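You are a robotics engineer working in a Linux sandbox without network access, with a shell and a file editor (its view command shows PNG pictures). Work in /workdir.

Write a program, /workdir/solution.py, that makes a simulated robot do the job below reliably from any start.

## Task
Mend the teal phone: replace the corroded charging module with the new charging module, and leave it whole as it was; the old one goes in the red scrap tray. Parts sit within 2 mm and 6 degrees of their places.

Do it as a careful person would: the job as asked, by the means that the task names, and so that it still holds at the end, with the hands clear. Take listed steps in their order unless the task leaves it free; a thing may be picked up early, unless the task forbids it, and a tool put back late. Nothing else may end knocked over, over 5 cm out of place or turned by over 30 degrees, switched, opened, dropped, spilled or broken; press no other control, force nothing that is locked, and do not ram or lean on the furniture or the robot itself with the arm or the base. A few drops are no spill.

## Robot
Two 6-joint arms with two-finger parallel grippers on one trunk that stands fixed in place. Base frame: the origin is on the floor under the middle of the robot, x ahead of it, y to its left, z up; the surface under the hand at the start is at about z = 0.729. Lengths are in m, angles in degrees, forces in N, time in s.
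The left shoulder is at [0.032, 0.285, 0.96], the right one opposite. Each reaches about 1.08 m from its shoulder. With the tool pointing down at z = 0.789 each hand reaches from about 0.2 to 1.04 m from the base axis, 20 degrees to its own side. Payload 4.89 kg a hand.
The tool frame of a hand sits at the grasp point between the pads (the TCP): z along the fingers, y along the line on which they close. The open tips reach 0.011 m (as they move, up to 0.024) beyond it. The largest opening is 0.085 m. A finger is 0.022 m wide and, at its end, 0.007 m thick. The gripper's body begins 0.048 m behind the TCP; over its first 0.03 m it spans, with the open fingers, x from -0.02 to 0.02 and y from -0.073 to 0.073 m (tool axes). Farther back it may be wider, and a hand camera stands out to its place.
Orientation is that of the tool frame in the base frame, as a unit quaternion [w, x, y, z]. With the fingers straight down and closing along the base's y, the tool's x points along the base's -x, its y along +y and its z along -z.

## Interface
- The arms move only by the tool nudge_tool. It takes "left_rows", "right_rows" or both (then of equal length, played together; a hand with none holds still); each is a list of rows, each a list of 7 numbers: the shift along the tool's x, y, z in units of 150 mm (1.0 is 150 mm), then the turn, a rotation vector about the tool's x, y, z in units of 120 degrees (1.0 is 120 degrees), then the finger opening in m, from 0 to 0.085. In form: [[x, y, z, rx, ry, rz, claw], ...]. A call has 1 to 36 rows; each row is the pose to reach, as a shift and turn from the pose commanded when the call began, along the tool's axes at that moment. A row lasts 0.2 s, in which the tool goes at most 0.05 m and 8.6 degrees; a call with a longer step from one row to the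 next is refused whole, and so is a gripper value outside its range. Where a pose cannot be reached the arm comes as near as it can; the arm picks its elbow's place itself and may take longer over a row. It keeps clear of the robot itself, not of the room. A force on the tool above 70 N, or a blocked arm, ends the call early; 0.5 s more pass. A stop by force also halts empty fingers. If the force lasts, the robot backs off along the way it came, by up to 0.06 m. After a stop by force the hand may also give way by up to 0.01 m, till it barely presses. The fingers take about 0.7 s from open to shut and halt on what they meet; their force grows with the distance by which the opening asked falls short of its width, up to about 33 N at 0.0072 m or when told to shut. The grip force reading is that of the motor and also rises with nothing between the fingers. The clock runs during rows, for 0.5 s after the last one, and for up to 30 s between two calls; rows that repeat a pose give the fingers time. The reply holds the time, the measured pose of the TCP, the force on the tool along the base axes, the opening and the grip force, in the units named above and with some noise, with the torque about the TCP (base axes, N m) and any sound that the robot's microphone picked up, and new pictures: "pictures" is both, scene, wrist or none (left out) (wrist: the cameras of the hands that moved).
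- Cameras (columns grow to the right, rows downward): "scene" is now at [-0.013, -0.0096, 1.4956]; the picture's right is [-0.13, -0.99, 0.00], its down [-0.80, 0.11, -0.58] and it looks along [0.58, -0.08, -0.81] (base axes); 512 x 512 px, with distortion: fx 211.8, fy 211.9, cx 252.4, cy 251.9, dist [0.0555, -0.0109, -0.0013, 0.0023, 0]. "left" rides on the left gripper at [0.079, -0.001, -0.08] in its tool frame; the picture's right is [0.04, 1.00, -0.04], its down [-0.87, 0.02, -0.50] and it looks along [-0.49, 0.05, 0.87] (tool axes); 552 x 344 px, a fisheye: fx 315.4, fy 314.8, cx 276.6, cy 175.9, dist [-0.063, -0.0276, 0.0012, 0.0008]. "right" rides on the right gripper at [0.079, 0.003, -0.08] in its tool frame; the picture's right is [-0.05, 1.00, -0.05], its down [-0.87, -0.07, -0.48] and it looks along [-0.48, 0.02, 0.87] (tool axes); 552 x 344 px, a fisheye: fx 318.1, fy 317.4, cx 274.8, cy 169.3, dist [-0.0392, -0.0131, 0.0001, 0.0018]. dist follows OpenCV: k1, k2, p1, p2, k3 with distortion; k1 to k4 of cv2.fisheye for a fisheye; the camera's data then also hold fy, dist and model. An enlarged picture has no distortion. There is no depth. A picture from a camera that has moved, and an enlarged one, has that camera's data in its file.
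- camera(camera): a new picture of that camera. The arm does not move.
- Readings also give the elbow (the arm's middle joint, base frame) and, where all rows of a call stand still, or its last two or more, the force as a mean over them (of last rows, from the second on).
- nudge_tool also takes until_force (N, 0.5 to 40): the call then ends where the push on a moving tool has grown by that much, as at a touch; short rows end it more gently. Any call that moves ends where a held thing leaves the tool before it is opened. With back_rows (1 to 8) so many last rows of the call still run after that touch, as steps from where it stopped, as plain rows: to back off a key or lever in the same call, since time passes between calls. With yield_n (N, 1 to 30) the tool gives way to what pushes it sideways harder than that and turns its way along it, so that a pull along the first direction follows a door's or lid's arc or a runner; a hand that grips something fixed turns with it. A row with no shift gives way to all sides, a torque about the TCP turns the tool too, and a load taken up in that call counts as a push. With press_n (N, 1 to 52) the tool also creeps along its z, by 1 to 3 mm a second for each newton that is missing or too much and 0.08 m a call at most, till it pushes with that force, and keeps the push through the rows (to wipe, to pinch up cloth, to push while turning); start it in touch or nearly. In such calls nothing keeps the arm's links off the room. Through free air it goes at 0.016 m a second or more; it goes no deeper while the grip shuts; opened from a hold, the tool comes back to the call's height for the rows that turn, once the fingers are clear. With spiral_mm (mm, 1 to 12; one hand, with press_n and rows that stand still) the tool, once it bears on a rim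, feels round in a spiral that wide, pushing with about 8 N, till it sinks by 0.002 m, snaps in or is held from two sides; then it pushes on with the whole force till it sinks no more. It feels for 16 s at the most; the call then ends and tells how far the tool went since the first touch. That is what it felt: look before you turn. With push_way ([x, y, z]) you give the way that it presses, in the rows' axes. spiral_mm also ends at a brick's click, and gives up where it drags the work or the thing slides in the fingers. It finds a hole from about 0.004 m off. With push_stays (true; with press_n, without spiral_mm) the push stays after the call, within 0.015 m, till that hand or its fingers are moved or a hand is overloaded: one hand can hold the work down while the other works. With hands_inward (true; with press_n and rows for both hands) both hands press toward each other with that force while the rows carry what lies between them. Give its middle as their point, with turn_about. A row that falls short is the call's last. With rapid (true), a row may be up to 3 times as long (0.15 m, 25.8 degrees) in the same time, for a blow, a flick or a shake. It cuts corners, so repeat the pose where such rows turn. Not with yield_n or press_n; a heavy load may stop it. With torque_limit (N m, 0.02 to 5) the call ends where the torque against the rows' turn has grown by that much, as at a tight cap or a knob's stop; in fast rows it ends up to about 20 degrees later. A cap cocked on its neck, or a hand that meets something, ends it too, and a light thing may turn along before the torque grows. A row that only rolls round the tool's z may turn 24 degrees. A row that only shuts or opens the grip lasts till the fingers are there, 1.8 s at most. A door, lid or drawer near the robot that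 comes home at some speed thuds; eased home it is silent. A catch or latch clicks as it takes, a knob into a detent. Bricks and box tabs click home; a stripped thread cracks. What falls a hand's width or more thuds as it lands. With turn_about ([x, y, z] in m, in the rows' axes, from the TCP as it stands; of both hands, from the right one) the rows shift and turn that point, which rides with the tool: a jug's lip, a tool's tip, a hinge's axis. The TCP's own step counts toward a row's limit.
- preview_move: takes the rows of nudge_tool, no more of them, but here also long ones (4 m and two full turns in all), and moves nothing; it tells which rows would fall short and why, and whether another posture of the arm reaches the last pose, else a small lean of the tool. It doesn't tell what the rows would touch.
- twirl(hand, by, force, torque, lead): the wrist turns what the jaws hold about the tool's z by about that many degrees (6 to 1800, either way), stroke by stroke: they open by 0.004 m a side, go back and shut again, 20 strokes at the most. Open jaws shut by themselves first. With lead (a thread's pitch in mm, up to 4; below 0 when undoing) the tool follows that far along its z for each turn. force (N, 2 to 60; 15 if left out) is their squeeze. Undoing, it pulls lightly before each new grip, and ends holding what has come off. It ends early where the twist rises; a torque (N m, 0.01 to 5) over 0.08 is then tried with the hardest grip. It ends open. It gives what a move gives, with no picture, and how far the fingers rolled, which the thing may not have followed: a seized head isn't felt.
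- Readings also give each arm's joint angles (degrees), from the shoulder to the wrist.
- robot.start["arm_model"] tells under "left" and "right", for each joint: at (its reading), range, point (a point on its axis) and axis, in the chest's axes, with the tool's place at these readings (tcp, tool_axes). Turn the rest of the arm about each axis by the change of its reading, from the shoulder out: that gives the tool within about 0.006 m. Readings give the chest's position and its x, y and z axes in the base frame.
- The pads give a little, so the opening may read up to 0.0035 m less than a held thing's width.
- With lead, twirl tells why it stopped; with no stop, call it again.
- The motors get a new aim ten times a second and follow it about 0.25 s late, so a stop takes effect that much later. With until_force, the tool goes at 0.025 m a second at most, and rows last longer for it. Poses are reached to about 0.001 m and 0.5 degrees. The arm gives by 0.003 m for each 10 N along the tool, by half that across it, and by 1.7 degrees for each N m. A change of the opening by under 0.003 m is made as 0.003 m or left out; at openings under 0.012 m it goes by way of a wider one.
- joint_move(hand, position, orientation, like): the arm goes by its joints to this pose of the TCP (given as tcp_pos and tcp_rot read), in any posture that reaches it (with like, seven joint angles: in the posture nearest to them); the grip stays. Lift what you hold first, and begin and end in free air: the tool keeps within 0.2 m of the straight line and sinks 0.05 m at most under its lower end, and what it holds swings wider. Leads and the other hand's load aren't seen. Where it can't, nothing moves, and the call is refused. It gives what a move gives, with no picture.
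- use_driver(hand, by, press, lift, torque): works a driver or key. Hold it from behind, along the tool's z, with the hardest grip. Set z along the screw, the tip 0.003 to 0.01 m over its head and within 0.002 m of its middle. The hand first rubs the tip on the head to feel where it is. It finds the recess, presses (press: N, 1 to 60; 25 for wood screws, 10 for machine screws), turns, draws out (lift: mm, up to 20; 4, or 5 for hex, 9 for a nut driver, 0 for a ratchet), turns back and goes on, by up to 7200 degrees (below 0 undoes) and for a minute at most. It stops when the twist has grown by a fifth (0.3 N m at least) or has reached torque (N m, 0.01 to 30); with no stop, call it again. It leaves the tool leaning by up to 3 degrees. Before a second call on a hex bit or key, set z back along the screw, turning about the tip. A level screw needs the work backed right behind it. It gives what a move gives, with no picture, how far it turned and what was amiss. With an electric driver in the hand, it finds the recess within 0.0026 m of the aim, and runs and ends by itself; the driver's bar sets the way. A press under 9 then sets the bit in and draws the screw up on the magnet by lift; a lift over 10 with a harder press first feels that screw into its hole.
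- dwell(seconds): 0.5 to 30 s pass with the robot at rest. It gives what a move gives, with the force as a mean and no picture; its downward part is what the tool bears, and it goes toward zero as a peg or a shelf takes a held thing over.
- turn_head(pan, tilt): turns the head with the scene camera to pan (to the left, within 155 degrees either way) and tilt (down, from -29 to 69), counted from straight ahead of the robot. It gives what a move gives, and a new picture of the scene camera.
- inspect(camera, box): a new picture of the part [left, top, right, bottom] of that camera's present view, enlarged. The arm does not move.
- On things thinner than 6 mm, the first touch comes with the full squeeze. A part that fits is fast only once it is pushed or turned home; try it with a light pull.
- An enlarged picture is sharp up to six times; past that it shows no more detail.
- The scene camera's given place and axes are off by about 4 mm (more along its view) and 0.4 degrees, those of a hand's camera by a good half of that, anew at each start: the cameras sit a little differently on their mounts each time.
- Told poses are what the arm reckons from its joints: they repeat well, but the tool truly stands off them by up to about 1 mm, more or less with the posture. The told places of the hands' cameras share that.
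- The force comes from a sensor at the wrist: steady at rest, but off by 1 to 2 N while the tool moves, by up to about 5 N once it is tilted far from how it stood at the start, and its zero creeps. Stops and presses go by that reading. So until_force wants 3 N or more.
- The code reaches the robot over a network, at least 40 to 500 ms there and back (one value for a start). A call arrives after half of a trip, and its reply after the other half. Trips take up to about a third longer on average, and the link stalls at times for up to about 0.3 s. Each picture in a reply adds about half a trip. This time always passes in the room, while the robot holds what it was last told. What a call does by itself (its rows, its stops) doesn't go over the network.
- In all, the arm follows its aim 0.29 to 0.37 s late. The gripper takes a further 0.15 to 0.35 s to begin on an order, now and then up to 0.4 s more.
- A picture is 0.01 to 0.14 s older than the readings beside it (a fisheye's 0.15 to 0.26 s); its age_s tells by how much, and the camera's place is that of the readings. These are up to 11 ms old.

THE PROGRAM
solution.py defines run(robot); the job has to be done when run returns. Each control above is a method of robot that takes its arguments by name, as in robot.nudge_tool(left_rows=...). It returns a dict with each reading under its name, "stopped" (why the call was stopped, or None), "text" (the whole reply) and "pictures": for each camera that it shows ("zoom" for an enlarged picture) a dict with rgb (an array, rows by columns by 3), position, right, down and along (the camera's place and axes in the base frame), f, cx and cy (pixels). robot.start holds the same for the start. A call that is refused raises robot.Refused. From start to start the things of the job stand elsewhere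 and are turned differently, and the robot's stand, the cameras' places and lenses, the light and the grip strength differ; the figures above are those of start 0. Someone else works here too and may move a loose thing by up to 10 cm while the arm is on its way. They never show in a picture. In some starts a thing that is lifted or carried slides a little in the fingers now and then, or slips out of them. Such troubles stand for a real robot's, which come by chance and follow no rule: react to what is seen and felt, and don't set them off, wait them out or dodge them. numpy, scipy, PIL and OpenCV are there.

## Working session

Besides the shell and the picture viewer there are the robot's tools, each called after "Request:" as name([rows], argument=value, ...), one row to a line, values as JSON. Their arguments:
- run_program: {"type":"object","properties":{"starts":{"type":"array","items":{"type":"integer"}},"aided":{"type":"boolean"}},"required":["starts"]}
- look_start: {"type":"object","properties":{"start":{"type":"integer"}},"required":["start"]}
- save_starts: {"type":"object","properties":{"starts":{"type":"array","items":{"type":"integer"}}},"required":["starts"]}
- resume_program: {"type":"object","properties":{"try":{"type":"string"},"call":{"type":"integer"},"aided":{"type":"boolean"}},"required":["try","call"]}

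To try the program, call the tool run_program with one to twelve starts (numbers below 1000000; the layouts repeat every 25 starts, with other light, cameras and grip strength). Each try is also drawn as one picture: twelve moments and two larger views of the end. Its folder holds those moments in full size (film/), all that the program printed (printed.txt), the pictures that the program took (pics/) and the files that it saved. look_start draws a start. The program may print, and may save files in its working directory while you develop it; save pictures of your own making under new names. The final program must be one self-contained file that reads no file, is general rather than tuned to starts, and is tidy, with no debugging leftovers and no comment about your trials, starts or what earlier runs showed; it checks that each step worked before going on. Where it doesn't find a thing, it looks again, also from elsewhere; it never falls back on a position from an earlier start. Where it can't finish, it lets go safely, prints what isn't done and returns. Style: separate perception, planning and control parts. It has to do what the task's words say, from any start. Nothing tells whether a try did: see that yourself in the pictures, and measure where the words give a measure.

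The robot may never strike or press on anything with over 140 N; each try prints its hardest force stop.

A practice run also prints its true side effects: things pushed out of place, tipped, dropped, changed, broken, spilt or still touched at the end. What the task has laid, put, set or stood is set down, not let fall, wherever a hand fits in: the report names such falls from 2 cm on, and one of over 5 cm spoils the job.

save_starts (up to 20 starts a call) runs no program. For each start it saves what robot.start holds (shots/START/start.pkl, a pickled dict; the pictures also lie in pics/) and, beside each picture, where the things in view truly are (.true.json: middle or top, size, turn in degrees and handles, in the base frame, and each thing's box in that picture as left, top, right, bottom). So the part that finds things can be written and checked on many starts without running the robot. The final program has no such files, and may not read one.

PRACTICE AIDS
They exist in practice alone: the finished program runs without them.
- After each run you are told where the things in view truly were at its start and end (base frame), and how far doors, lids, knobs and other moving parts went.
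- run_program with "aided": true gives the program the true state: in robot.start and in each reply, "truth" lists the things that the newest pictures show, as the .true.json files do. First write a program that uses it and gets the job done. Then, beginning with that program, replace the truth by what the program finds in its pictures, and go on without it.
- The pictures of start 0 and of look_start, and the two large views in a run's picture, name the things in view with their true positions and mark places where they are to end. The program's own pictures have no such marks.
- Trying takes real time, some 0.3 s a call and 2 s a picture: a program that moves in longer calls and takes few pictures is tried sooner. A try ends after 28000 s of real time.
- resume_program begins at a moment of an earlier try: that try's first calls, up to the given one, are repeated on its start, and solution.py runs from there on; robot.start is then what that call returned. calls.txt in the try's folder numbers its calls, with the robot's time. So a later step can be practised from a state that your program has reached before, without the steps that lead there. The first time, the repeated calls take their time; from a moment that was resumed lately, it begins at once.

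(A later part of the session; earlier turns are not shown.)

```bash
cd /workdir && cat src/4_control.py
```

```text
# ======================================================================================================
# Control
# ======================================================================================================

class Hand:
    """One arm and its gripper. Poses are of the grasp point: x away from the hand camera, z up the fingers."""

    TOOL_AXES = np.diag([-1.0, 1.0, -1.0, 1.0])
    TOUCH = 3.5                 # N
    SIDE_GIVE = 0.15 * MM       # per newton
    BACK_OFF = pose((0, 0, 0.07))

    def __init__(self, robot, side):
        self.robot, self.side = robot, side
        self.sounds = ""
        self.loaded = self.swung = False
        self._read(robot.start)
        self.aim = self.pose
        self.opening = min(self.width, MAX_OPENING)
        self.arm = Arm(np.add(robot.start["chest position"], robot.start["arm_model"][side]["point"][0]))

    def _read(self, reply):
        w, x, y, z = reply[f"{self.side}_tcp_rot"]
        tool = twist(np.r_[reply[f"{self.side}_tcp_pos"], Rotation.from_quat([x, y, z, w]).as_rotvec()])
        self.pose = tool @ self.TOOL_AXES
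        self.width = reply[f"{self.side}_gripper_width"]
        self.force = np.array(reply[f"{self.side}_wrist_force"])
        self.sounds += " ".join(line for line in reply["text"].splitlines() if line.startswith("heard"))

    def _play(self, poses, **options):
        """Send poses as rows; returns why the arm stopped early, or None."""
        for first in range(0, len(poses), 36):
            batch, start = poses[first:first + 36], self.aim
            changes = [untwist(self.TOOL_AXES @ inv(start) @ goal @ self.TOOL_AXES) for goal in batch]
            rows = [np.r_[change[:3] / 0.15, np.degrees(change[3:]) / 120, self.opening].tolist() for change in changes]
            reply = ask(self.robot, "nudge_tool", **{f"{self.side}_rows": rows}, **options)
            self._read(reply)
            self.aim = self.pose if "as far as the arm can" in reply["text"] else batch[-1]
            if reply["stopped"]:
                self.aim = self.pose
                if "row's line" in reply["stopped"]:
                    way = batch[-1][:3, 3] - start[:3, 3]
                    self.aim = shifted(start, way * ((self.pose - start)[:3, 3] @ way) / (way @ way + 1e-12))
                return reply["stopped"]
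        return None

    def move(self, *goals, pace=0.03, settle=1, retries=3):
        poses = []
        for start, goal in zip((self.aim, *goals), goals):
            poses += interpolate(start, goal, pace)
        stopped = self._play(poses + poses[-1:] * settle)
        if stopped and "left the tool" in stopped and retries and not self.loaded:
            # Empty fingers that spring back from a touch feel to the robot like a lost load.
            for goal in goals:
                self.move(goal, pace=pace, settle=settle, retries=retries - 1)
        elif stopped:
            raise Setback(stopped)

    def feel(self, goal, pace=1.0 * MM):
        """Creep toward a pose; returns whether something was touched: that is, felt twice in one place."""
        last = None
        while stopped := self._play(interpolate(self.aim, goal, pace) + [goal], until_force=self.TOUCH):
            if "as was asked" not in stopped:
                raise Setback(stopped)
            if last is not None and np.linalg.norm((self.pose - last)[:3, 3]) < 0.7 * MM:
                return True
            last = self.pose
        return False

    def short_of(self, goal):
        return (inv(goal) @ self.pose)[2, 3]

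    def find_floor(self, goal):
        """Feel down into a narrow gap whose floor lies at about a pose, trying to either side if its rim is met."""
        for aside in (0.0, 0.9 * MM, -0.9 * MM, 0.0):
            self.move(goal @ pose((aside, 0, max(self.short_of(goal), 3 * MM) + MM)), pace=2 * MM)
            self.feel(goal @ pose((aside, 0, -2 * MM)), pace=1.5 * MM)
            if self.short_of(goal) < 0.55 * MM:
                return

    def drag(self, goal):
        """From a touch, slide toward a pose with the fingertips bearing lightly on what is under them."""
        stopped = self._play(interpolate(self.aim, goal, 1.5 * MM), press_n=4, until_force=12)
        self.aim = self.pose
        if stopped and "as was asked" not in stopped:
            raise Setback(stopped)

    def travel(self, goal, level, opening=None, pace=0.03):
        """Rise to a level, cross over with the wrist turning the way that is open to it, and go to the goal."""
        level = max(level, min(self.aim[2, 3], goal[2, 3]))
        start, end = (at_height(place, max(level, place[2, 3])) for place in (self.aim, goal))
        if opening is not None:
            if self.aim[2, 3] < level - 2 * MM:
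                self.move(start, settle=0)
            self.opening = min(opening, MAX_OPENING)
        way = [start, end, goal]
        turn = self.arm.wrist_turn(end) - self.arm.wrist_turn(start)
        if abs(turn) > 120:
            first, second = start @ pose(yaw=turn / 2), end @ pose(yaw=-turn / 2)
            way.insert(1, first @ twist(untwist(inv(first) @ second) / 2))
        self.move(*way, pace=pace, settle=1 if abs(self.opening - self.width) < 0.01 else 4)
        # Rows count from the robot's own aim, which stops leave uncertain; in free air the pose shows it.
        drift = untwist(inv(self.aim) @ self.pose)
        slight = np.linalg.norm(drift[:3]) < 4 * MM and np.linalg.norm(drift[3:]) < np.radians(3)
        self.aim = self.aim @ twist(0.4 * drift) if slight else self.pose

    def swing_toward(self, goal, opening=None):
        """Go upright to a place short of a strongly tilted pose, and swing the fingers toward it there."""
        short = goal @ self.BACK_OFF
        self.travel(levelled(short), short[2, 3], opening)
        self.swung = True
        self.move(short)

    def point_down(self):
        if self.swung:
            back = self.aim @ self.BACK_OFF
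            self.move(back, levelled(back), pace=0.02)
            self.swung = False

    def withdraw(self, to=REST):
        self.point_down()
        self.travel(self.arm.own(to), 0.86)

    def set_fingers(self, opening):
        self.opening = float(np.clip(opening, 0, MAX_OPENING))
        self.move(self.aim, settle=2)

    @property
    def squeezes(self):
        return self.width > self.opening + 1.5 * MM

    def holds(self, width):
        return self.squeezes and abs(self.width - width) < 2 * MM

    def close_on(self, width, squeeze):
        self.set_fingers(width - 2 * MM)    # fingers that shut hard at once ride up on whatever they stand on
        self.set_fingers(width - squeeze)
        self.loaded = self.holds(width)
        return self.loaded

    def open_to(self, opening):
        self.loaded = False
        self.set_fingers(opening)

    def press(self, most):
        """Push straight down ever harder, from a touch, till something snaps or the force is reached."""
        start, rest = self.aim, self.force
        for _ in range(14):
            push = self.force - rest
            if "snap" in self.sounds or push[2] > most:
                break
            self.move(shifted(self.aim, (*push[:2] * self.SIDE_GIVE, -2.0 * MM)), pace=2.0 * MM)
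        self.move(raised(start, 2 * MM), pace=3 * MM)
```

```bash
cd /workdir && cat src/5_scout.py
```

```text
# ======================================================================================================
# Looking round: perception for which the head or the hand has to move
# ======================================================================================================

WORK_AREA = np.array([0.70, 0.0, 0.757])        # middle of the hands' reach, at about the holder's height
FOUND = 0.72                                    # score at which a close look counts


class Scout:
    def __init__(self, robot, hands):
        self.robot, self.hand = robot, hands[0]
        self.wrists = {hand: Camera(robot, hand.side, robot.start["pictures"][hand.side], hand) for hand in hands}
        self.scene = Camera(robot, "scene", robot.start["pictures"]["scene"])
        self.bench = None
        self.first_view = None                  # of the bench, before any part was moved
        self.vain_hunts = 0                     # each makes the next look come from another side

    @property
    def wrist(self):
        return self.wrists[self.hand]

    def face(self, point):
        x, y, z = point - self.scene.mount[:3, 3]
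        reply = ask(self.robot, "turn_head", pan=float(np.degrees(np.arctan2(y, x))),
                    tilt=float(min(np.degrees(np.arctan2(-z, np.hypot(x, y))), 65)))
        self.scene.mount = told_pose(reply["pictures"]["scene"])

    # ---- the phone

    def find_phone(self):
        shapes = [Shape(CLOSED_PHONE, scale) for scale in USUAL_SCALE * np.array([0.94, 1.0, 1.06])]
        self.hand.withdraw()
        for aside in (0.0, 0.25, -0.25):
            centre = WORK_AREA + (0, aside, 0)
            self.face(centre)
            view = self.scene.look(square(centre, 0.31))
            sighting = best(search(view, shape, centre, 0.25) for shape in shapes)
            if sighting.score > 0.2:
                balance_white(view, sighting.pose)
                return view, sighting.pose
        raise Setback("the phone is not to be seen")

    def glance(self):
        """Where the head camera sees the phone and the tray."""
        self.bench = Bench(self.find_phone()[1], USUAL_SCALE, self.hand.arm)
        self.look_over_bench()
        return self.bench.phone, self.bench.tray

    def measure_phone(self, phone):
        """Look at the holder's screws from several sides, which also shows how the hand camera truly sits."""
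        views, scale = [], USUAL_SCALE
        self.wrist.correction = np.eye(4)
        for station in 2 * SURVEY_STATIONS:
            self.hand.travel(self.hand.arm.leant(phone @ station, phone[2, 3]), phone[2, 3] + 0.06, opening=0.012)
            view = self.wrist.look(apply(phone, SCREWS * (1.3, 2.4, 0) * MM))
            if not views:
                shape = Shape(CLOSED_PHONE, scale)
                phone = best(search(view, shape, view.slide(phone[:3, 3], phone[2, 3] + lift), 0.04,
                                    yaw_of(phone) + np.arange(-8, 9)) for lift in np.arange(-0.03, 0.031, 0.006)).pose
                balance_white(view, phone)
            views.append(view)
            marks = screw_marks(views, phone, scale)
            if len(marks) >= 3:
                phone, scale, self.wrist.correction, miss = survey_holder(marks, phone)
                if len(views) >= len(SURVEY_STATIONS) and len(marks) >= 9 and miss < 0.3:
                    return phone, scale
        raise Setback("the holder's screws were not seen clearly")

    def touch_off(self, phone, scale):
        """Touch the cover to tie the camera's heights to the fingertips."""
        top, opening = Bench(phone, scale, self.hand.arm).touch(COVER, (Hold(20, 0), Hold(20, 0, (-50, 0))))
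        self.hand.travel(raised(top, 0.012), top[2, 3] + 0.02, opening)
        if not self.hand.feel(raised(top, -0.014)):
            raise Setback("the cover was not felt where it was seen")
        error = self.hand.pose[2, 3] - top[2, 3]
        self.hand.move(raised(top, error + 0.012))
        self.wrist.correction = shifted(self.wrist.correction, self.wrist.mount[2, :3] * error)
        return raised(phone, error)

    def survey(self):
        self.scene.correction = np.eye(4)
        view, seen = self.find_phone()
        phone, scale = self.measure_phone(seen)
        self.bench = Bench(self.touch_off(phone, scale), scale, self.hand.arm)
        self.scene.correction = pose((phone[:3, 3] - view.slide(seen[:3, 3], phone[2, 3])) @ view.told[:3, :3])
        return self.bench

    # ---- the mat and the tray

    def bench_centre(self, level, aside=0.0):
        return at_height(shifted(self.bench.phone, (-0.1, aside - 0.08, 0)), self.bench.level(level))[:3, 3]

    def look_over_bench(self):
        """Find the bare mat and the scrap tray with the head camera, turning the head if need be."""
        bench = self.bench
        self.hand.withdraw()
        for aside in (0.0, -0.25, 0.25):
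            centre = self.bench_centre(MAT_LEVEL, aside)
            if aside:
                self.face(centre)
            view = self.scene.look(square(centre, 0.33))
            if not aside:
                bench.mat_points, bench.mat_room = find_free_mat(view, centre, 0.36)
            self.first_view = self.first_view or view
            tray = find_tray(view, self.bench_centre(BOARD_LEVEL + TRAY_HEIGHT / 2, aside), 0.42)
            if tray.score > 0.5:
                bench.tray = tray.pose
                return
        raise Setback("the scrap tray is not to be seen")

    def tray_below(self, near):
        """Look for the tray round a place with the hand camera; returns whether it is there."""
        centre = np.r_[near[:2, 3], self.bench.level(BOARD_LEVEL + TRAY_HEIGHT / 2)]
        tray = find_tray(self.wrist.look(square(centre, 0.09)), centre, 0.16)
        self.bench.tray = tray.pose if tray.score > 0.3 else None
        return self.bench.tray is not None

    def lies_in_tray(self, part):
        bench, place = self.bench, self.bench.places[part]
        if not bench.at_tray_height(place):
            return False
        self.hand.travel(self.viewpoint(part, place, 0.085), bench.travel_level, MAX_OPENING)
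        return self.tray_below(place) and bench.within_tray(place)

    # ---- the parts

    def viewpoint(self, part, place, height, back=0.0):
        arm, turn = self.hand.arm, (0, 45, -45)[self.vain_hunts % 3]
        hover = self.bench.hover(self.bench.hold(part, place), place, height) @ pose(yaw=turn)
        return arm.leant(arm.turned_to(hover) @ pose((-back, 0, 0)), place[2, 3])

    def look_closely(self, part, place, margin):
        bench = self.bench
        opening = bench.width(bench.hold(part, place)) + 0.016
        self.hand.travel(self.viewpoint(part, place, 0.025), bench.travel_level, opening)
        return self.wrist.look(apply(place, bench.shapes[part].surround(margin)))

    def confirm(self, part, place):
        """The exact pose of a part that lies within a few millimetres of a place, or None."""
        view = self.look_closely(part, place, 0.008)
        sighting = fit([view], self.bench.shapes[part], place, (3, 3, 1, 1.5, 1.5, 4),
                       sunk=self.bench.lies_in_seat(part, place) or self.bench.within_tray(place))
        return sighting.pose if sighting.score > FOUND else None

    def seek(self, part, near, half):
        """The pose of a part that lies in any way within a square round a place, or None."""
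        bench, shape = self.bench, self.bench.shapes[part]
        if not bench.within_reach(near):
            return None
        near = pose(near[:3, 3], yaw_of(bench.phone))
        self.hand.travel(self.viewpoint(part, near, 0.11, back=0.04), bench.travel_level, MAX_OPENING)
        wide = self.wrist.look(square(near[:3, 3], shape.radius / 2 + 0.08))
        rough = recognise(wide, shape, near[:3, 3], half, bench.resting_levels(part))
        if rough.score < 0.3 or not bench.within_reach(rough.pose):
            return None
        close = self.look_closely(part, rough.pose, 0.015)
        place = fit_leaning([wide, close], shape, rough.pose, sunk=bench.lies_in_seat(part, rough.pose)).pose
        sighting = best(fit([close], shape, place, (2, 2, 1.5, 3, 3, 3), sunk)
                        for sunk in {False, bench.over_phone(place) or bench.within_tray(place)})
        if part in UNDERSIDES.values() and bench.over_phone(place) and part.blocks[0].colour == "black":
            return None                     # the clamps and the phone's frame pass for a plain black underside
        return sighting.pose if sighting.score > FOUND else None

    def newcomer(self, part):
        """Where the head camera sees something of a part's colour that was not there at first, or None."""
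        self.hand.withdraw()
        view = self.scene.look(square(self.bench_centre(MAT_LEVEL), 0.33))
        place = find_newcomer(self.first_view, view, part.blocks[0].colour, self.bench_centre(BOARD_LEVEL + 8), 0.33,
                              self.bench.others(part))
        return place if place is not None and self.bench.within_reach(place) else None

    def lookalikes(self, part):
        """The places at which the head camera sees something like a part."""
        shape, doubtful = self.bench.shapes[part], []
        for y, x in product((-0.11, 0.11, -0.33, 0.33), (0.0, -0.23)):
            self.hand.withdraw()
            centre = np.r_[self.bench.phone[:2, 3] + (x, y), self.bench.level(BOARD_LEVEL) + shape.height]
            sighting = search(self.scene.look(square(centre, 0.125 + shape.radius / 2)), shape, centre, 0.125)
            if sighting.score > 0.45:
                yield sighting.pose
            else:
                doubtful.append(sighting)
        for sighting in sorted(doubtful, key=lambda s: -s.score)[:3]:
            yield sighting.pose

    def hunt(self, part, last):
        """The side of a lost part that is up, and its pose."""
        if last is not None and (found := self.seek(part, last, 0.08)) is not None:
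            return part, found
        underside, stray = UNDERSIDES[part], self.newcomer(part)
        rounds = [(part, [stray], 0.04), (underside, [stray], 0.04), (part, self.lookalikes(part), 0.08)]
        if stray is None or self.vain_hunts % 2:
            rounds.append((underside, [last], 0.08))
        for side, places, half in rounds:
            for near in places:
                if near is not None and (found := self.seek(side, near, half)) is not None:
                    return side, found
        self.vain_hunts += 1
        raise Setback(f"the {part.name} is not to be seen") if stray is None else Stray(part, stray)

    def locate(self, part):
        """Find a part and note its place; returns the side of it that is up."""
        bench = self.bench
        side = UNDERSIDES[part] if UNDERSIDES[part] in bench.places else part
        last = bench.places.get(side)
        found = None if last is None else self.confirm(side, last)
        if found is None:
            side, found = self.hunt(part, last)
        if part == STRIP and abs(yaw_of(inv(last) @ found)) > 90:
            found = found @ pose(yaw=180)       # its ends look alike: keep it the way round that it was
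        bench.note(side, found if tilt_of(found) > 2 else levelled(found))
        self.vain_hunts = 0
        return side

    def in_fingers(self, part, grip):
        """How a held part sits in the hand's frame, given how it last did, or None."""
        shape, hand = self.bench.shapes[part], self.hand
        view = self.wrist.look(apply(hand.pose @ grip, shape.surround(0.012)))
        freedom = (np.array([(3, 0.7, 2), (1, 4, 1.5)]) @ np.abs(grip[:3, :3])).ravel()
        sighting = fit([view], shape, hand.pose @ grip, freedom)
        if sighting.score < 0.85:
            tips = pose((0, 0, -finger_reach(hand.width)))
            slides = [tips @ pose((x * MM, 0, 0), pitch=pitch) @ inv(tips)
                      for x in range(-9, 10, 3) for pitch in (0, -8, 8, -18, 18)]
            sighting = best([sighting] + [fit([view], shape, hand.pose @ slide @ grip, freedom) for slide in slides])
        return inv(hand.pose) @ sighting.pose if sighting.score > FOUND - 0.1 else None
```

```bash
cd /workdir && cat src/6_job.py; cat dev/hooks.py; cat dev/ed.py
```

```text
# ======================================================================================================
# The job
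# ======================================================================================================

ATTEMPTS = 12
SQUEEZE = 5.0 * MM          # how far the opening asked falls short of a held part's width
HARD_SQUEEZE = 8.0 * MM


class Repair:
    def __init__(self, robot):
        self.hand, self.helper = Hand(robot, "right"), Hand(robot, "left")
        self.scout = Scout(robot, (self.hand, self.helper))
        self.bench = None
        self.held = self.hold = None        # the part in the fingers, and how it was taken
        self.grip = None                    # its pose in the hand's frame
        self.stubborn = set()               # fitted parts that a gentle grip has not pulled free
        self.rakes = 0                      # since a part was last picked up; each goes another way

    # ---- handling parts

    def grasp(self, part):
        """Close the fingers on the sides of a part."""
        bench, hand, place = self.bench, self.hand, self.bench.places[part]
        hold = bench.hold(part, place)
        width, grasp = bench.width(hold), hand.arm.turned_to(bench.grasp(hold, place))
        bench.misses[part] += 1
        if not hand.arm.reaches(grasp):
            raise Setback(f"the {part.name} is out of reach")
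        above = grasp @ pose((0, 0, (hold.depth + 3) * MM))
        hand.travel(at_height(above, max(above[2, 3], bench.travel_level)), bench.travel_level, width + hold.play * MM)
        if not hand.feel(above, pace=4 * MM):
            if hold.tight:
                hand.find_floor(grasp)
            else:
                hand.feel(grasp, pace=1.5 * MM)
        if hand.short_of(grasp) > 0.55 * hold.depth * MM:
            raise Setback(f"the fingers do not get down beside the {part.name}")
        if not hand.close_on(width, HARD_SQUEEZE if part in self.stubborn else SQUEEZE):
            raise Setback(f"the fingers did not close on the {part.name}")
        self.held, self.hold, self.grip = part, hold, inv(hand.pose) @ place

    def pull(self):
        """Draw the held part straight up out of its snap fit."""
        part, hand = self.held, self.hand
        stroke = 0.026 if part in self.stubborn else 0.016
        self.stubborn.add(part)
        hand.sounds = ""
        try:
            hand.move(raised(hand.aim, stroke), pace=3 * MM)
        finally:
            if "pop" in hand.sounds:
                self.bench.fitted.remove(part)
                self.stubborn.remove(part)
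        if part in self.bench.fitted:
            raise Setback(f"the {part.name} did not come free")

    def pick(self, part):
        self.grasp(part)
        if part in self.bench.fitted:
            self.pull()
        else:
            self.hand.move(raised(self.hand.aim, 0.008), pace=3 * MM, settle=0)
        self.bench.misses[part] = self.rakes = 0

    def check_grip(self):
        """See how the held part now sits between the fingers."""
        if not self.hand.holds(self.bench.width(self.hold)):
            raise Setback(f"the {self.held.name} has left the fingers")
        grip = self.scout.in_fingers(self.held, self.grip)
        if grip is None:
            raise Setback(f"the {self.held.name} has shifted in the fingers")
        self.grip = grip

    def carry(self, target):
        """Bring the held part over a place, level and just high enough."""
        level = self.bench.carry_level(self.held)
        start, goal = (at_height(place, level) @ inv(self.grip)
                       for place in (levelled(self.hand.aim @ self.grip), target))
        if tilt_of(inv(self.hand.aim) @ start) > 3:
            self.hand.move(at_height(self.hand.aim, start[2, 3]), start, pace=0.012, settle=0)
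        self.hand.travel(goal, goal[2, 3], pace=0.022)

    def lower(self, target):
        """Lower the held part till it rests; returns how far above the place that is."""
        hand, goal = self.hand, target @ inv(self.grip)
        hand.move(at_height(goal, hand.aim[2, 3]), pace=0.012, settle=0)
        if not hand.feel(raised(goal, 4 * MM), pace=3.5 * MM) and not hand.feel(raised(goal, -12 * MM)):
            raise Setback(f"the {self.held.name} found no rest")
        return hand.pose[2, 3] - goal[2, 3]

    def release(self):
        bench, part, hand = self.bench, self.held, self.hand
        bench.note(part, bench.seat(part) if part in bench.fitted else hand.pose @ self.grip)
        self.held = None
        hand.open_to(bench.width(self.hold) + min(self.hold.play, 6) * MM)
        hand.move(at_height(hand.aim, max(bench.travel_level, hand.aim[2, 3] + 0.012)), pace=0.012, settle=0)

    def park(self, checked=True):
        """Lay the held part on the bare mat, as near to the phone's way round as a quarter turn of the wrist allows."""
        yaw = yaw_of(self.grip) - np.clip(yaw_of(self.grip), -90, 90)
        spot = self.bench.parking(self.held, yaw, self.hand.arm)
        self.carry(spot)
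        if checked:
            self.check_grip()
        if self.lower(spot) > 3 * MM and checked:
            self.bench.keep_off(spot)
            raise Setback("something lies on the mat where the part was to go")
        self.release()

    def hand_over(self):
        """Pass the part that is held by its underside to the other hand, which takes it by its face."""
        bench, giver, taker = self.bench, self.hand, self.helper
        offer = giver.arm.own(OFFER)
        hold, grasp, place = bench.takeover(self.held, offer @ self.grip, self.hold)
        giver.withdraw(STANDBY)
        taker.swing_toward(grasp, bench.width(hold) + hold.play * MM)
        giver.swing_toward(offer)
        giver.move(offer)
        taker.move(grasp @ pose((0, 0, 0.02)))
        if taker.feel(grasp, pace=2 * MM) or not taker.close_on(bench.width(hold), SQUEEZE):
            raise Setback(f"the other hand did not get hold of the {self.held.name}")
        opening = bench.width(self.hold) + hold.play * MM
        self.hand, self.held, self.hold, self.grip = taker, OTHER_SIDE[self.held], hold, inv(taker.pose) @ place
        giver.open_to(opening)

    def turn_over(self, underside):
        """Lay a part that lies on its face on the mat, face up."""
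        giver, taker = self.hand, self.helper
        self.pick(underside)
        try:
            self.hand_over()
        finally:
            with suppress(Setback):
                if self.hand is giver:
                    taker.open_to(taker.width + 0.012)
            giver.withdraw()
            with suppress(Setback):
                if self.hand is taker:
                    self.let_go()
            self.hand = giver
            taker.withdraw()

    def rake(self, part, spots):
        """Draw a part into the open by one of some spots on it; one that stands on edge is laid flat by that."""
        bench, hand = self.bench, self.hand
        way = bench.ways_out(part, spots)[self.rakes % 3]
        self.rakes += 1
        start = at_height(way @ pose((-3 * MM, 0, 0)), bench.travel_level + 0.02)
        start = hand.arm.leant(start @ pose(yaw=180 * (abs(hand.arm.wrist_turn(start)) > 90)), bench.travel_level)
        hand.travel(start, start[2, 3], opening=0)
        for _ in range(3):
            if hand.feel(at_height(hand.aim, bench.level(MAT_LEVEL - 4) + finger_reach(0)), pace=2 * MM):
                hand.drag(shifted(hand.aim, way[:3, 0] * RAKE_STROKE / 3))
        hand.move(at_height(hand.aim, start[2, 3]), pace=0.012)

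    def bring_to_hand(self, part):
        """Locate a part, raking it out if it cannot be taken as it lies; returns the side of it that is up."""
        try:
            side = self.scout.locate(part)
            if not self.bench.hemmed_in(side):
                return side
            self.bench.misses[side] = 0
            self.rake(side, self.bench.hold_spots(side))
        except Stray as stray:
            self.rake(part, [stray.place])
        return self.scout.locate(part)

    def find(self, part):
        """Where a part lies, after turning it over if it has fallen on its face."""
        if self.bring_to_hand(part) != part:
            self.turn_over(UNDERSIDES[part])
            if self.scout.locate(part) != part:
                raise Setback(f"the {part.name} still lies on its face")
        return self.bench.places[part]

    def let_go(self):
        """After a setback: lay down what is still held, or note where it was lost, and lift the hand clear."""
        hand = self.hand
        hand.point_down()
        if self.held and hand.squeezes:
            try:
                hand.move(hand.pose)
                if self.held not in self.bench.fitted:
                    self.park(checked=False)
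            except Setback:
                if self.held and hand.squeezes:
                    hand.feel(at_height(hand.aim, self.bench.level(MAT_LEVEL)), pace=2 * MM)
        if self.held:
            self.release()
        elif not self.bench or hand.aim[2, 3] < self.bench.travel_level - MM:
            touches = hand.width > hand.opening + 0.7 * MM
            hand.open_to(hand.width + 5 * MM if touches else hand.opening)
            hand.move(raised(hand.pose, 0.02), pace=0.012)

    def feel_top(self, home):
        """How far above its fitted height the fingertips meet a part."""
        self.hand.feel(raised(home, -4 * MM))
        return self.hand.pose[2, 3] - home[2, 3]

    def press_home(self, part):
        """Press a part that lies in its seat till it snaps; returns whether it is felt to have gone down."""
        bench, hand = self.bench, self.hand
        home, opening = bench.touch(part, part.presses)
        hand.travel(raised(home, 6 * MM), bench.travel_level, opening)
        hand.sounds = ""
        proud = self.feel_top(home)
        if proud < (PROUD + 1.5) * MM:
            hand.press(most=48)
            proud = self.feel_top(home)
        hand.move(at_height(home, bench.travel_level), settle=0)
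        if "snap" in hand.sounds or abs(proud) < 0.5 * MM:
            bench.fitted.add(part)
            bench.places[part] = bench.seat(part)
        return part in bench.fitted and abs(proud) < PROUD * MM

    # ---- the steps

    def choose_hand(self):
        self.helper.withdraw()
        phone, tray = self.scout.glance()
        self.hand, self.helper = sorted((self.hand, self.helper), key=lambda hand: hand.arm.strain(phone, tray))
        self.scout.hand = self.hand

    def survey(self):
        self.bench = self.scout.survey()

    def take_out(self, part):
        self.find(part)
        self.pick(part)
        self.park()

    def scrap(self, part):
        """Lay a part in the scrap tray, unless it is seen to lie there."""
        bench, scout = self.bench, self.scout
        side = self.bring_to_hand(part)
        if scout.lies_in_tray(side):
            return
        if bench.tray is None:
            scout.look_over_bench()
            side = scout.locate(part)
        self.pick(side)
        for _ in range(3):
            expected = bench.tray
            self.carry(bench.scrap_place(self.grip))
            if not scout.tray_below(expected):
                raise Setback("the scrap tray is no longer where it stood")
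            if apart(bench.tray, expected) < 0.012:
                break
        self.check_grip()
        if self.lower(bench.scrap_place(self.grip)) > 6 * MM:
            bench.tray = None
            raise Setback("the corroded module does not get down into the tray")
        self.release()
        if not scout.lies_in_tray(scout.locate(part)):
            raise Setback("the corroded module is not in the tray")

    def put_in(self, part):
        """Lay a part in its seat and press it home; a hold that will not do in the phone is changed on the mat."""
        bench = self.bench
        if not bench.lies_in_seat(part, self.find(part)):
            self.pick(part)
            reached = self.hand.arm.reaches(bench.grasp(self.hold, bench.seat(part)))
            if self.hold not in part.holds or abs(yaw_of(self.grip)) > 135 or not reached:
                self.park()
                self.find(part)
                self.pick(part)
            self.carry(bench.seat(part))
            self.check_grip()
            if abs(tilt_of(self.grip) - abs(self.hold.lean)) > 6:
                raise Setback(f"the {part.name} has tipped in the fingers")
            if self.lower(raised(bench.seat(part), PROUD * MM)) > 2.5 * MM:
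                raise Setback(f"the {part.name} does not get down into its seat")
            self.release()
            if not bench.lies_in_seat(part, self.find(part)):
                raise Setback(f"the {part.name} does not lie in its seat")
        if not self.press_home(part):
            self.find(part)
            self.pick(part)
            raise Setback(f"the {part.name} did not snap home")

    def steps(self):
        """Each step in words, with the method that does it and its arguments."""
        return [("find the phone and the scrap tray", self.choose_hand),
                ("measure the phone", self.survey),
                ("find the bare mat", self.scout.look_over_bench),
                *[(f"take out the {part.name}", self.take_out, part) for part in STACK[::-1]],
                ("put the corroded module in the scrap tray", self.scrap, OLD_MODULE),
                *[(f"fit the {part.name}", self.put_in, part) for part in (NEW_MODULE, *STACK)],
                ("see that the corroded module lies in the scrap tray", self.scrap, OLD_MODULE)]

    def persist(self, step, *arguments):
        """Do a step, starting it afresh after each setback."""
        for attempts_left in reversed(range(ATTEMPTS)):
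            try:
                return step(*arguments)
            except Setback as setback:
                if not attempts_left:
                    raise
                print(f"Trying again: {setback}")
            with suppress(Setback):
                self.let_go()


def run(robot):
    repair = Repair(robot)
    remaining = repair.steps()
    while remaining:
        _, step, *arguments = remaining[0]
        try:
            repair.persist(step, *arguments)
        except Setback as setback:
            # Once the corroded module is out, the phone can be built up first; the last step comes back to it.
            if step != repair.scrap or OLD_MODULE in repair.bench.fitted or len(remaining) == 1:
                print(f"Stopped: {setback}. Not done: {'; '.join(name for name, *_ in remaining)}.")
                break
        remaining.pop(0)
    else:
        print("The phone is mended and the corroded module lies in the scrap tray.")
    with suppress(Setback):
        repair.let_go()
        repair.hand.withdraw()


# ---------------- development hooks
import pickle as _pk, time as _tm, traceback as _tb, builtins as _bi
np.set_printoptions(precision=2, suppress=True, linewidth=220)
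_S = dict(t=0, call=0, pic=0, truth={}, rep=None, calls=[])
_TN = {"back cover": "teal back cover", "battery": "flat battery", "speaker box": "speaker box", "link strip": "link strip",
       "corroded module": "corroded charging module", "new module": "charging module"}
_TN.update({'overturned ' + k: v for k, v in list(_TN.items())})
def _log(*a):
    with open('log.txt', 'a') as f: _bi.print('%3d %5.1f' % (_S['call'], _S['t']), *a, file=f)
def print(*a):
    _log('PRINT', *a); _bi.print(*[str(x)[:150] for x in a])
def _ps(T):
    e = Rotation.from_matrix(T[:3, :3]).as_euler('ZYX', degrees=True)
    return '(%.1f %.1f %.1f | %.1f %.1f %.1f)' % (*(T[:3, 3] * 1000), *e)
class _Robot:
    def __init__(s, r):
        s._r = r; s.start = r.start; s.Refused = r.Refused
    def __getattr__(s, n):
        def f(**k):
            if n == 'nudge_tool' and _S.get('drop') and len(k.get(_S['rep'].hand.side + '_rows', ())) > 6: r = _drop(s._r, k[_S['rep'].hand.side + '_rows'])
            else: r = getattr(s._r, n)(**k)
            _S['call'] += 1; _S['t'] = r.get('time', _S['t'])
            for t in r.get('truth', []): _S['truth'][t['name']] = (t, _S['call'])
            if n == 'inspect': _S['pic'] += 1
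            c = dict(r); c['pictures'] = {a: {x: (y if x != 'rgb' else y.shape) for x, y in b.items()} for a, b in r.get('pictures', {}).items()}
            _S['calls'].append((n, k, c))
            return r
        return f
_DROPS = 0
def _drop(robot, rows):
    _S['drop'] = 0; rng = _S['rng']; h = _S['rep'].hand; b = _S['rep'].bench
    P = np.array([apply(inv(b.phone) @ h.aim @ h.TOOL_AXES, np.array(r[:3]) * 0.15) for r in rows])
    near = [i for i in range(1, len(rows) - 1) if abs(P[i, 0]) < 0.16 and abs(P[i, 1]) < 0.24] or [2]
    i = max(int(rng.choice(near)) - 2, 0)
    rows = [list(r[:6]) + [min(r[6] + 0.014, 0.085) if n >= i else r[6]] for n, r in enumerate(rows[:i + 4])]
    r = robot.nudge_tool(**{h.side + '_rows': rows}); t = r['text']
    r = robot.nudge_tool(**{h.side + '_rows': [[0] * 6 + [h.opening]] * 3}); r['stopped'] = 'TEST DROP: the held thing left the tool'
    _log('  DROP', _S['rep'].held.name, [l for l in t.splitlines() if l.startswith('heard')])
    return r
def _maybe_drop(s, target):
    rng = _S.setdefault('rng', np.random.default_rng(int(s.bench.phone[0, 3] * 1e9) + int(_tm.time())))
    key = (s.held.name, _S.get('step'))
    if key not in _S.setdefault('dropped', set()) and rng.random() < _DROPS: _S['drop'] = 1
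    _S['dropped'].add(key)
def _wrap(owner, name, after=None, before=None):
    g = globals(); old = getattr(owner, name) if owner else g[name]
    def new(*a, **k):
        if before: before(*a, **k)
        r = old(*a, **k)
        if after: after(r, *a, **k)
        return r
    setattr(owner, name, new) if owner else g.__setitem__(name, new)
def _rel(T):
    b = _S['rep'].scout.bench
    return _ps(inv(b.phone) @ T) if b else _ps(T)
def _play_after(r, h, poses, **o):
    tip = h.pose @ pose((0, 0, -finger_reach(h.width)))
    snd = [l for l in _S['calls'][-1][2]['text'].splitlines() if l.startswith(('heard', 'stops so'))]
    _log('    mv' + 'L' * (h.side == 'left'), 'F' if o else ' ', 'tip', _rel(tip), 'err', (h.aim[:3, 3] - h.pose[:3, 3]) * 1000, 'w %.1f/%.1f g %.0f' % (h.width * 1000, h.opening * 1000, _S['calls'][-1][2][h.side + '_grasp_force']), 'f', h.force, *snd, (r or '')[28:70])
_wrap(Hand, '_play', _play_after)
_wrap(Camera, 'look', lambda v, *a: setattr(v, 'id', _S['pic']))
def _name(shape):
    b = _S['rep'].scout.bench
    return next((p for p, s in b.shapes.items() if s is shape), None) if b else None
def _fit_after(r, views, shape, guess, *a, **k):
    p = _name(shape); b = _S['rep'].scout.bench; tr = ''
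    if p and _TN[p.name] in _S['truth']:
        t, c = _S['truth'][_TN[p.name]]
        mid = apply(r.pose, [(shape.points[:, 0].max() + shape.points[:, 0].min()) / 2, 0, -shape.height / 2])
        tr = 'vs truth%s %s yaw %.1f tilt %d' % ('' if c == _S['call'] else '(old)', (mid - t['centre']) * 1000, wrap(yaw_of(r.pose) - t['yaw'] - 90), t['tilt'])
    _log('  fit', p.name if p else '', [v.id for v in views], 'score %.2f' % r.score, 'seat', _ps(inv(b.seat(p)) @ r.pose) if p else '', 'chg', _ps(inv(guess) @ r.pose), tr)
_wrap(None, 'fit', _fit_after)
_wrap(None, 'search', lambda r, v, sh, *a, **k: _log('  search', getattr(_name(sh), 'name', ''), v.id, 'score %.2f' % r.score, _ps(r.pose)))
_wrap(None, 'find_tray', lambda r, v, *a: _log('  tray', v.id, 'score %.2f' % r.score, _ps(r.pose), [_S['truth'].get('red scrap tray', [{}])[0].get(k) for k in ('centre', 'yaw')]))
_wrap(None, 'survey_holder', lambda r, m, g: _log('  survey', len(m), _ps(r[0]), 'scale %.4f' % r[1], 'cam', _ps(r[2]), 'miss %.3f' % r[3]))
_wrap(None, 'balance_white', lambda r, v, p: _log('  balance', v.camera.name, v.camera.balance, 'light %.0f' % v.light))
_wrap(Repair, '__init__', lambda r, s, rb: _S.__setitem__('rep', s))
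_wrap(Scout, 'touch_off', lambda r, s, p, sc: _log('  touch_off %.2f' % ((r[2, 3] - p[2, 3]) * 1000), _S['truth'].get('phone body', [None])[0]))
for _n in ('take_out', 'scrap', 'put_in', 'grasp', 'carry', 'lower', 'press_home', 'seek', 'hunt', 'let_go', 'turn_over', 'rake'):
    _wrap(Repair if hasattr(Repair, _n) else Scout, _n, None, lambda s, *a, _n=_n, **k: _log(('== ' if _n in ('take_out', 'scrap', 'put_in', 'loosen') else ' -') + _n, *[x.name for x in a if isinstance(x, Part)]))
for _n in ('take_out', 'scrap', 'put_in'): _wrap(Repair, _n, None, lambda *a, _n=_n: _S.__setitem__('step', _n))
_wrap(Repair, 'carry', lambda *a: _S.__setitem__('drop', 0), _maybe_drop)
_wrap(Repair, 'lower', lambda r, *a: _log('  rest %.1f' % (r * 1000)))
_wrap(Repair, 'feel_top', lambda r, *a: _log('  proud %.1f' % (r * 1000)))
_wrap(Scout, 'in_fingers', lambda r, s, p, g: _log('  slide', p.name, _ps(inv(g) @ r) if r is not None else None))
_wrap(None, 'find_screw', lambda r, v, n, h: r is None and _log('  no screw', v.id, n * 1000))
_wrap(Scout, 'newcomer', lambda r, s, p: _log('  newcomer', p.name, _S['pic'], None if r is None else _ps(r), _S['truth'].get(_TN[p.name], [{}])[0].get('centre')))
_FORCE = {}      # phone x in cm -> (side, how far the phone is made to seem)
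def _chosen(r, s):
    p = s.scout.bench.phone[:3, 3]; key = min(_FORCE, key=lambda k: np.hypot(*(np.array(k) - p[:2])), default=None)
    if key is not None and np.hypot(*(np.array(key) - p[:2])) < 0.03:
        side, far = _FORCE[key]
        if s.hand.side != side: s.hand, s.helper = s.helper, s.hand; s.scout.hand = s.hand
        if far:
            d = far - s.hand.arm.stretch(np.array(key)); Arm.SPAN -= d; globals()['UPRIGHT_REACH'] -= d
    _log('  hand', s.hand.side, 'phone %.3f tray %.3f span %.3f' % (s.hand.arm.stretch(p), s.hand.arm.stretch(s.scout.bench.tray[:3, 3]), Arm.SPAN))
_wrap(Repair, 'choose_hand', _chosen)
_wrap(Repair, 'grasp', lambda r, s, p: _log('  hold', s.hold))
_run = run
def run(robot):
    t0 = _tm.time()
    try:
        _run(_Robot(robot))
    except Exception:
        _log(_tb.format_exc()); _bi.print(_tb.format_exc()[-400:])
    st = dict(robot.start); st['pictures'] = {a: {x: (y if x != 'rgb' else y.shape) for x, y in b.items()} for a, b in st['pictures'].items()}
    _pk.dump((st, _S['calls']), open('calls.pkl', 'wb'))
    _log('real %.0f s cpu %.0f s pics %d' % (_tm.time() - t0, _tm.process_time(), _S['pic']))
def sub(path, a, b, n=1):
    path={'m':'src/1_model.py','v':'src/2_perception.py','p':'src/3_planning.py','c':'src/4_control.py','s':'src/5_scout.py','j':'src/6_job.py','h':'dev/hooks.py'}.get(path,path)
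    path='/workdir/'+path; s=open(path).read(); assert s.count(a)==n, (path,a,s.count(a)); open(path,'w').write(s.replace(a,b))

def cut(f, a, b, new):
    """replace from a up to (not including) b"""
    p='/workdir/'+{'m':'src/1_model.py','v':'src/2_perception.py','p':'src/3_planning.py','c':'src/4_control.py','s':'src/5_scout.py','j':'src/6_job.py','h':'dev/hooks.py'}[f]
    s=open(p).read(); i=s.index(a); j=s.index(b,i); open(p,'w').write(s[:i]+new+s[j:])
```

```bash
cd /workdir && cp -r src old/src_044 && ls runs | tail -30 && cat dev/ctx.sh dev/best.sh dev/pic.py dev/resume.py dev/views.py
```

```text
037_start14
038_start13
038_start150
038_start152
038_start153
038_start36
038_start37
038_start39
039_start13
040_start13
041_start151
041_start155
041_start159
041_start178
041_start38
041_start61
041_start62
041_start63
041_start64
041_start88
042_start13
043_start13
044_start113
044_start138
044_start163
044_start38
044_start63
044_start86
044_start88
044_start89
#!/bin/bash
# ctx.sh run from to : log lines of these calls
awk -v a=$2 -v b=$3 '$1>=a && $1<=b' /workdir/runs/$1/log.txt | sed 's/ *the force on the tool changed.*/ TOUCH/; s/  */ /g' | cut -c1-${4:-190}
#!/bin/bash
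# best.sh run from to [cols]: log lines, of the fits of a call only the best; no moves
awk -v a=$2 -v b=$3 '$1>=a && $1<=b' /workdir/runs/$1/log.txt | python3 -c "
import sys,re
b=None
def fl():
    global b
    if b: print(b[2][:${4:-170}])
    b=None
for l in sys.stdin:
    l=re.sub(' +',' ',l.strip()); w=l.split()
    if len(w)<3 or w[2].startswith('mv'): continue
    if w[2] in('fit','search'):
        k=(w[0],w[2],re.search(r'[\[ ]\d[\d, ]*\]? score',l).group()); s=float(l.split('score ')[1].split()[0])
        if b and b[0]!=k: fl()
        if not b or s>b[1]: b=(k,s,l)
    else: fl(); print(l[:${4:-170}])
fl()"
"""pic.py cols scale run:id ... -> /tmp/o.png"""
import sys,glob; sys.path.insert(0,'/workdir')
from mont import mont
fs=[]
for a in sys.argv[3:]:
    r,i=a.split(':'); z=sorted(glob.glob('/workdir/runs/%s/pics/*zoom.png'%r),key=lambda f:int(f.split('/')[-1].split('_')[0])); fs.append(z[int(i)-1])
mont(fs,'/tmp/o.png',int(sys.argv[1]),float(sys.argv[2]))
"""resume.py [-n steps] run:call ... [script.py] : build a dev solution.py that goes on from any of these logged calls (script defines go(rep))"""
import sys, base64, zlib, subprocess, re; sys.path.insert(0,'/workdir/dev')
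from replay import *
def state(run,N):
    run='/workdir/runs/'+run; cache=run+'/state%d.pkl'%N
    drops=sum(int(l.split()[0])<N for l in open(run+'/log.txt') if '  DROP' in l); print(os.path.basename(run),'real call',N+drops)
    if os.path.exists(cache): return pickle.load(open(cache,'rb'))
    m=module(run+'/solution.py','old'); m._DROPS=0; f=Fake(run); f.calls=f.calls[:N]; lens=f.start['pictures']
    cur=[0]; old=m.Repair.persist
    def persist(s,*a): old(s,*a); cur[0]+=1
    m.Repair.persist=persist
    last={}; play=m.Hand._play
    def _play(h,*a,**k):
        r=play(h,*a,**k); last[h.side]=h.opening; return r
    m.Hand._play=_play
    pics=[]; init=m.View.__init__; seen=[]; fp=m.Scout.find_phone
    def vinit(v,p,c): init(v,p,c); c.name=='scene' and pics.append((p,v))
    m.View.__init__=vinit
    m.Scout.find_phone=lambda s:(seen.append(fp(s)),seen[-1])[1]
    cwd=os.getcwd(); os.chdir(tempfile.mkdtemp()); so=sys.stdout; sys.stdout=open(os.devnull,'w')
    try: m._run(m._Robot(f))
    except End: pass
    os.chdir(cwd); sys.stdout=so; r=m._S['rep']; b=r.bench; sc=r.scout; v=pics[0][1]
    scorr=sc.scene.correction if isinstance(seen[0],tuple) else m.pose((b.phone[:3,3]-v.slide(seen[0][:3,3],b.phone[2,3]))@v.told[:3,:3])
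    keep=b.mat_room>0.03
    st=dict(step=cur[0],phone=b.phone,scale=b.scale,places={p.name:v for p,v in b.places.items()},fitted=[p.name for p in b.fitted],tray=b.tray,mat=(b.mat_points[keep].astype('f4'),b.mat_room[keep].astype('f4')),
      corr=sc.wrist.correction,scorr=scorr,first=pics[1][0],bal=(sc.wrist.balance,sc.scene.balance),mount=(sc.wrist.mount,sc.scene.mount),held=r.held and r.held.name,grip=r.grip,hold=getattr(r,'hold',None) and r.hold.__dict__,aim=r.hand.aim,opening=last[r.hand.side],side=r.hand.side,span=m.Arm.SPAN,up=m.UPRIGHT_REACH,haim=r.helper.aim,lens=lens,time=m._S['t'])
    print(' step',cur[0],r.steps()[cur[0]][0],'held',st['held']); pickle.dump(st,open(cache,'wb')); return st
A=sys.argv[1:]; n=99
if A[0]=='-n': n=int(A[1]); A=A[2:]
S=[state(a.split(':')[0],int(a.split(':')[1])) for a in A if ':' in a]
subprocess.run(['./build.sh','dev'])
with open('solution.py','a') as o:
    o.write('\n_STATE=%r\n_NSTEPS=%d\n'%(base64.b64encode(zlib.compress(pickle.dumps(S))),n))
    o.write(open('dev/resume_tail.py').read())
    if A[-1].endswith('.py'): o.write(open(A[-1]).read()+'\nRepair.steps=lambda s:[("go",lambda: go(s))]\nATTEMPTS=1\n')
"""views(run) -> {id: dict} straight from calls.pkl and the log, without replaying the program"""
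import sys; sys.path.insert(0,'/workdir/dev')
from replay import *
import re
def views(m, run):
    run='/workdir/runs/'+run; st,calls=pickle.load(open(run+'/calls.pkl','rb')); L=open(run+'/log.txt').read()
    z=sorted(glob.glob(run+'/pics/*_zoom.png'),key=lambda f:int(os.path.basename(f).split('_')[0]))
    P=lambda s:(lambda v:m.pose(np.array(v[:3])/1000,*v[3:]))([float(x) for x in s.replace('|',' ').split()])
    s=re.findall(r'survey \d+ \((.*?)\) scale (\S+) cam \((.*?)\)',L)[-1]; phone,scale,corr=P(s[0]),float(s[1]),P(s[2])
    phone=m.raised(phone,float(re.findall(r'touch_off (\S+)',L)[-1])/1000)
    bal={n:np.array(b.split(),float) for n,b in re.findall(r'balance (\w+) \[(.*?)\]',L)}
    out={}; last=st; truth={}
    for n,k,r in calls:
        if 'right_tcp_pos' in r: last=r
        for t in r.get('truth',[]): truth[t['name']]=t
        if n=='inspect':
            c=k['camera']; sd='right' if c=='scene' else c
            w,x,y,zz=last[sd+'_tcp_rot']; hp=m.twist(np.r_[last[sd+'_tcp_pos'],m.Rotation.from_quat([x,y,zz,w]).as_rotvec()])@m.Hand.TOOL_AXES
            c=k['camera']; i=len(out)+1
            out[i]=dict(pic=dict(r['pictures']['zoom'],file=z[i-1]),hand=(hp,last[sd+'_gripper_width']) if c!='scene' else None,correction=corr if c!='scene' else np.eye(4),balance=bal[c],id=i,cam=c,truth=dict(truth),now={t['name']:t for t in r.get('truth',[])})
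    return out,m.Bench(phone,scale,m.Arm(np.array([0.06,0.42 if 'hand left' in L else -0.42,0.96])))
```

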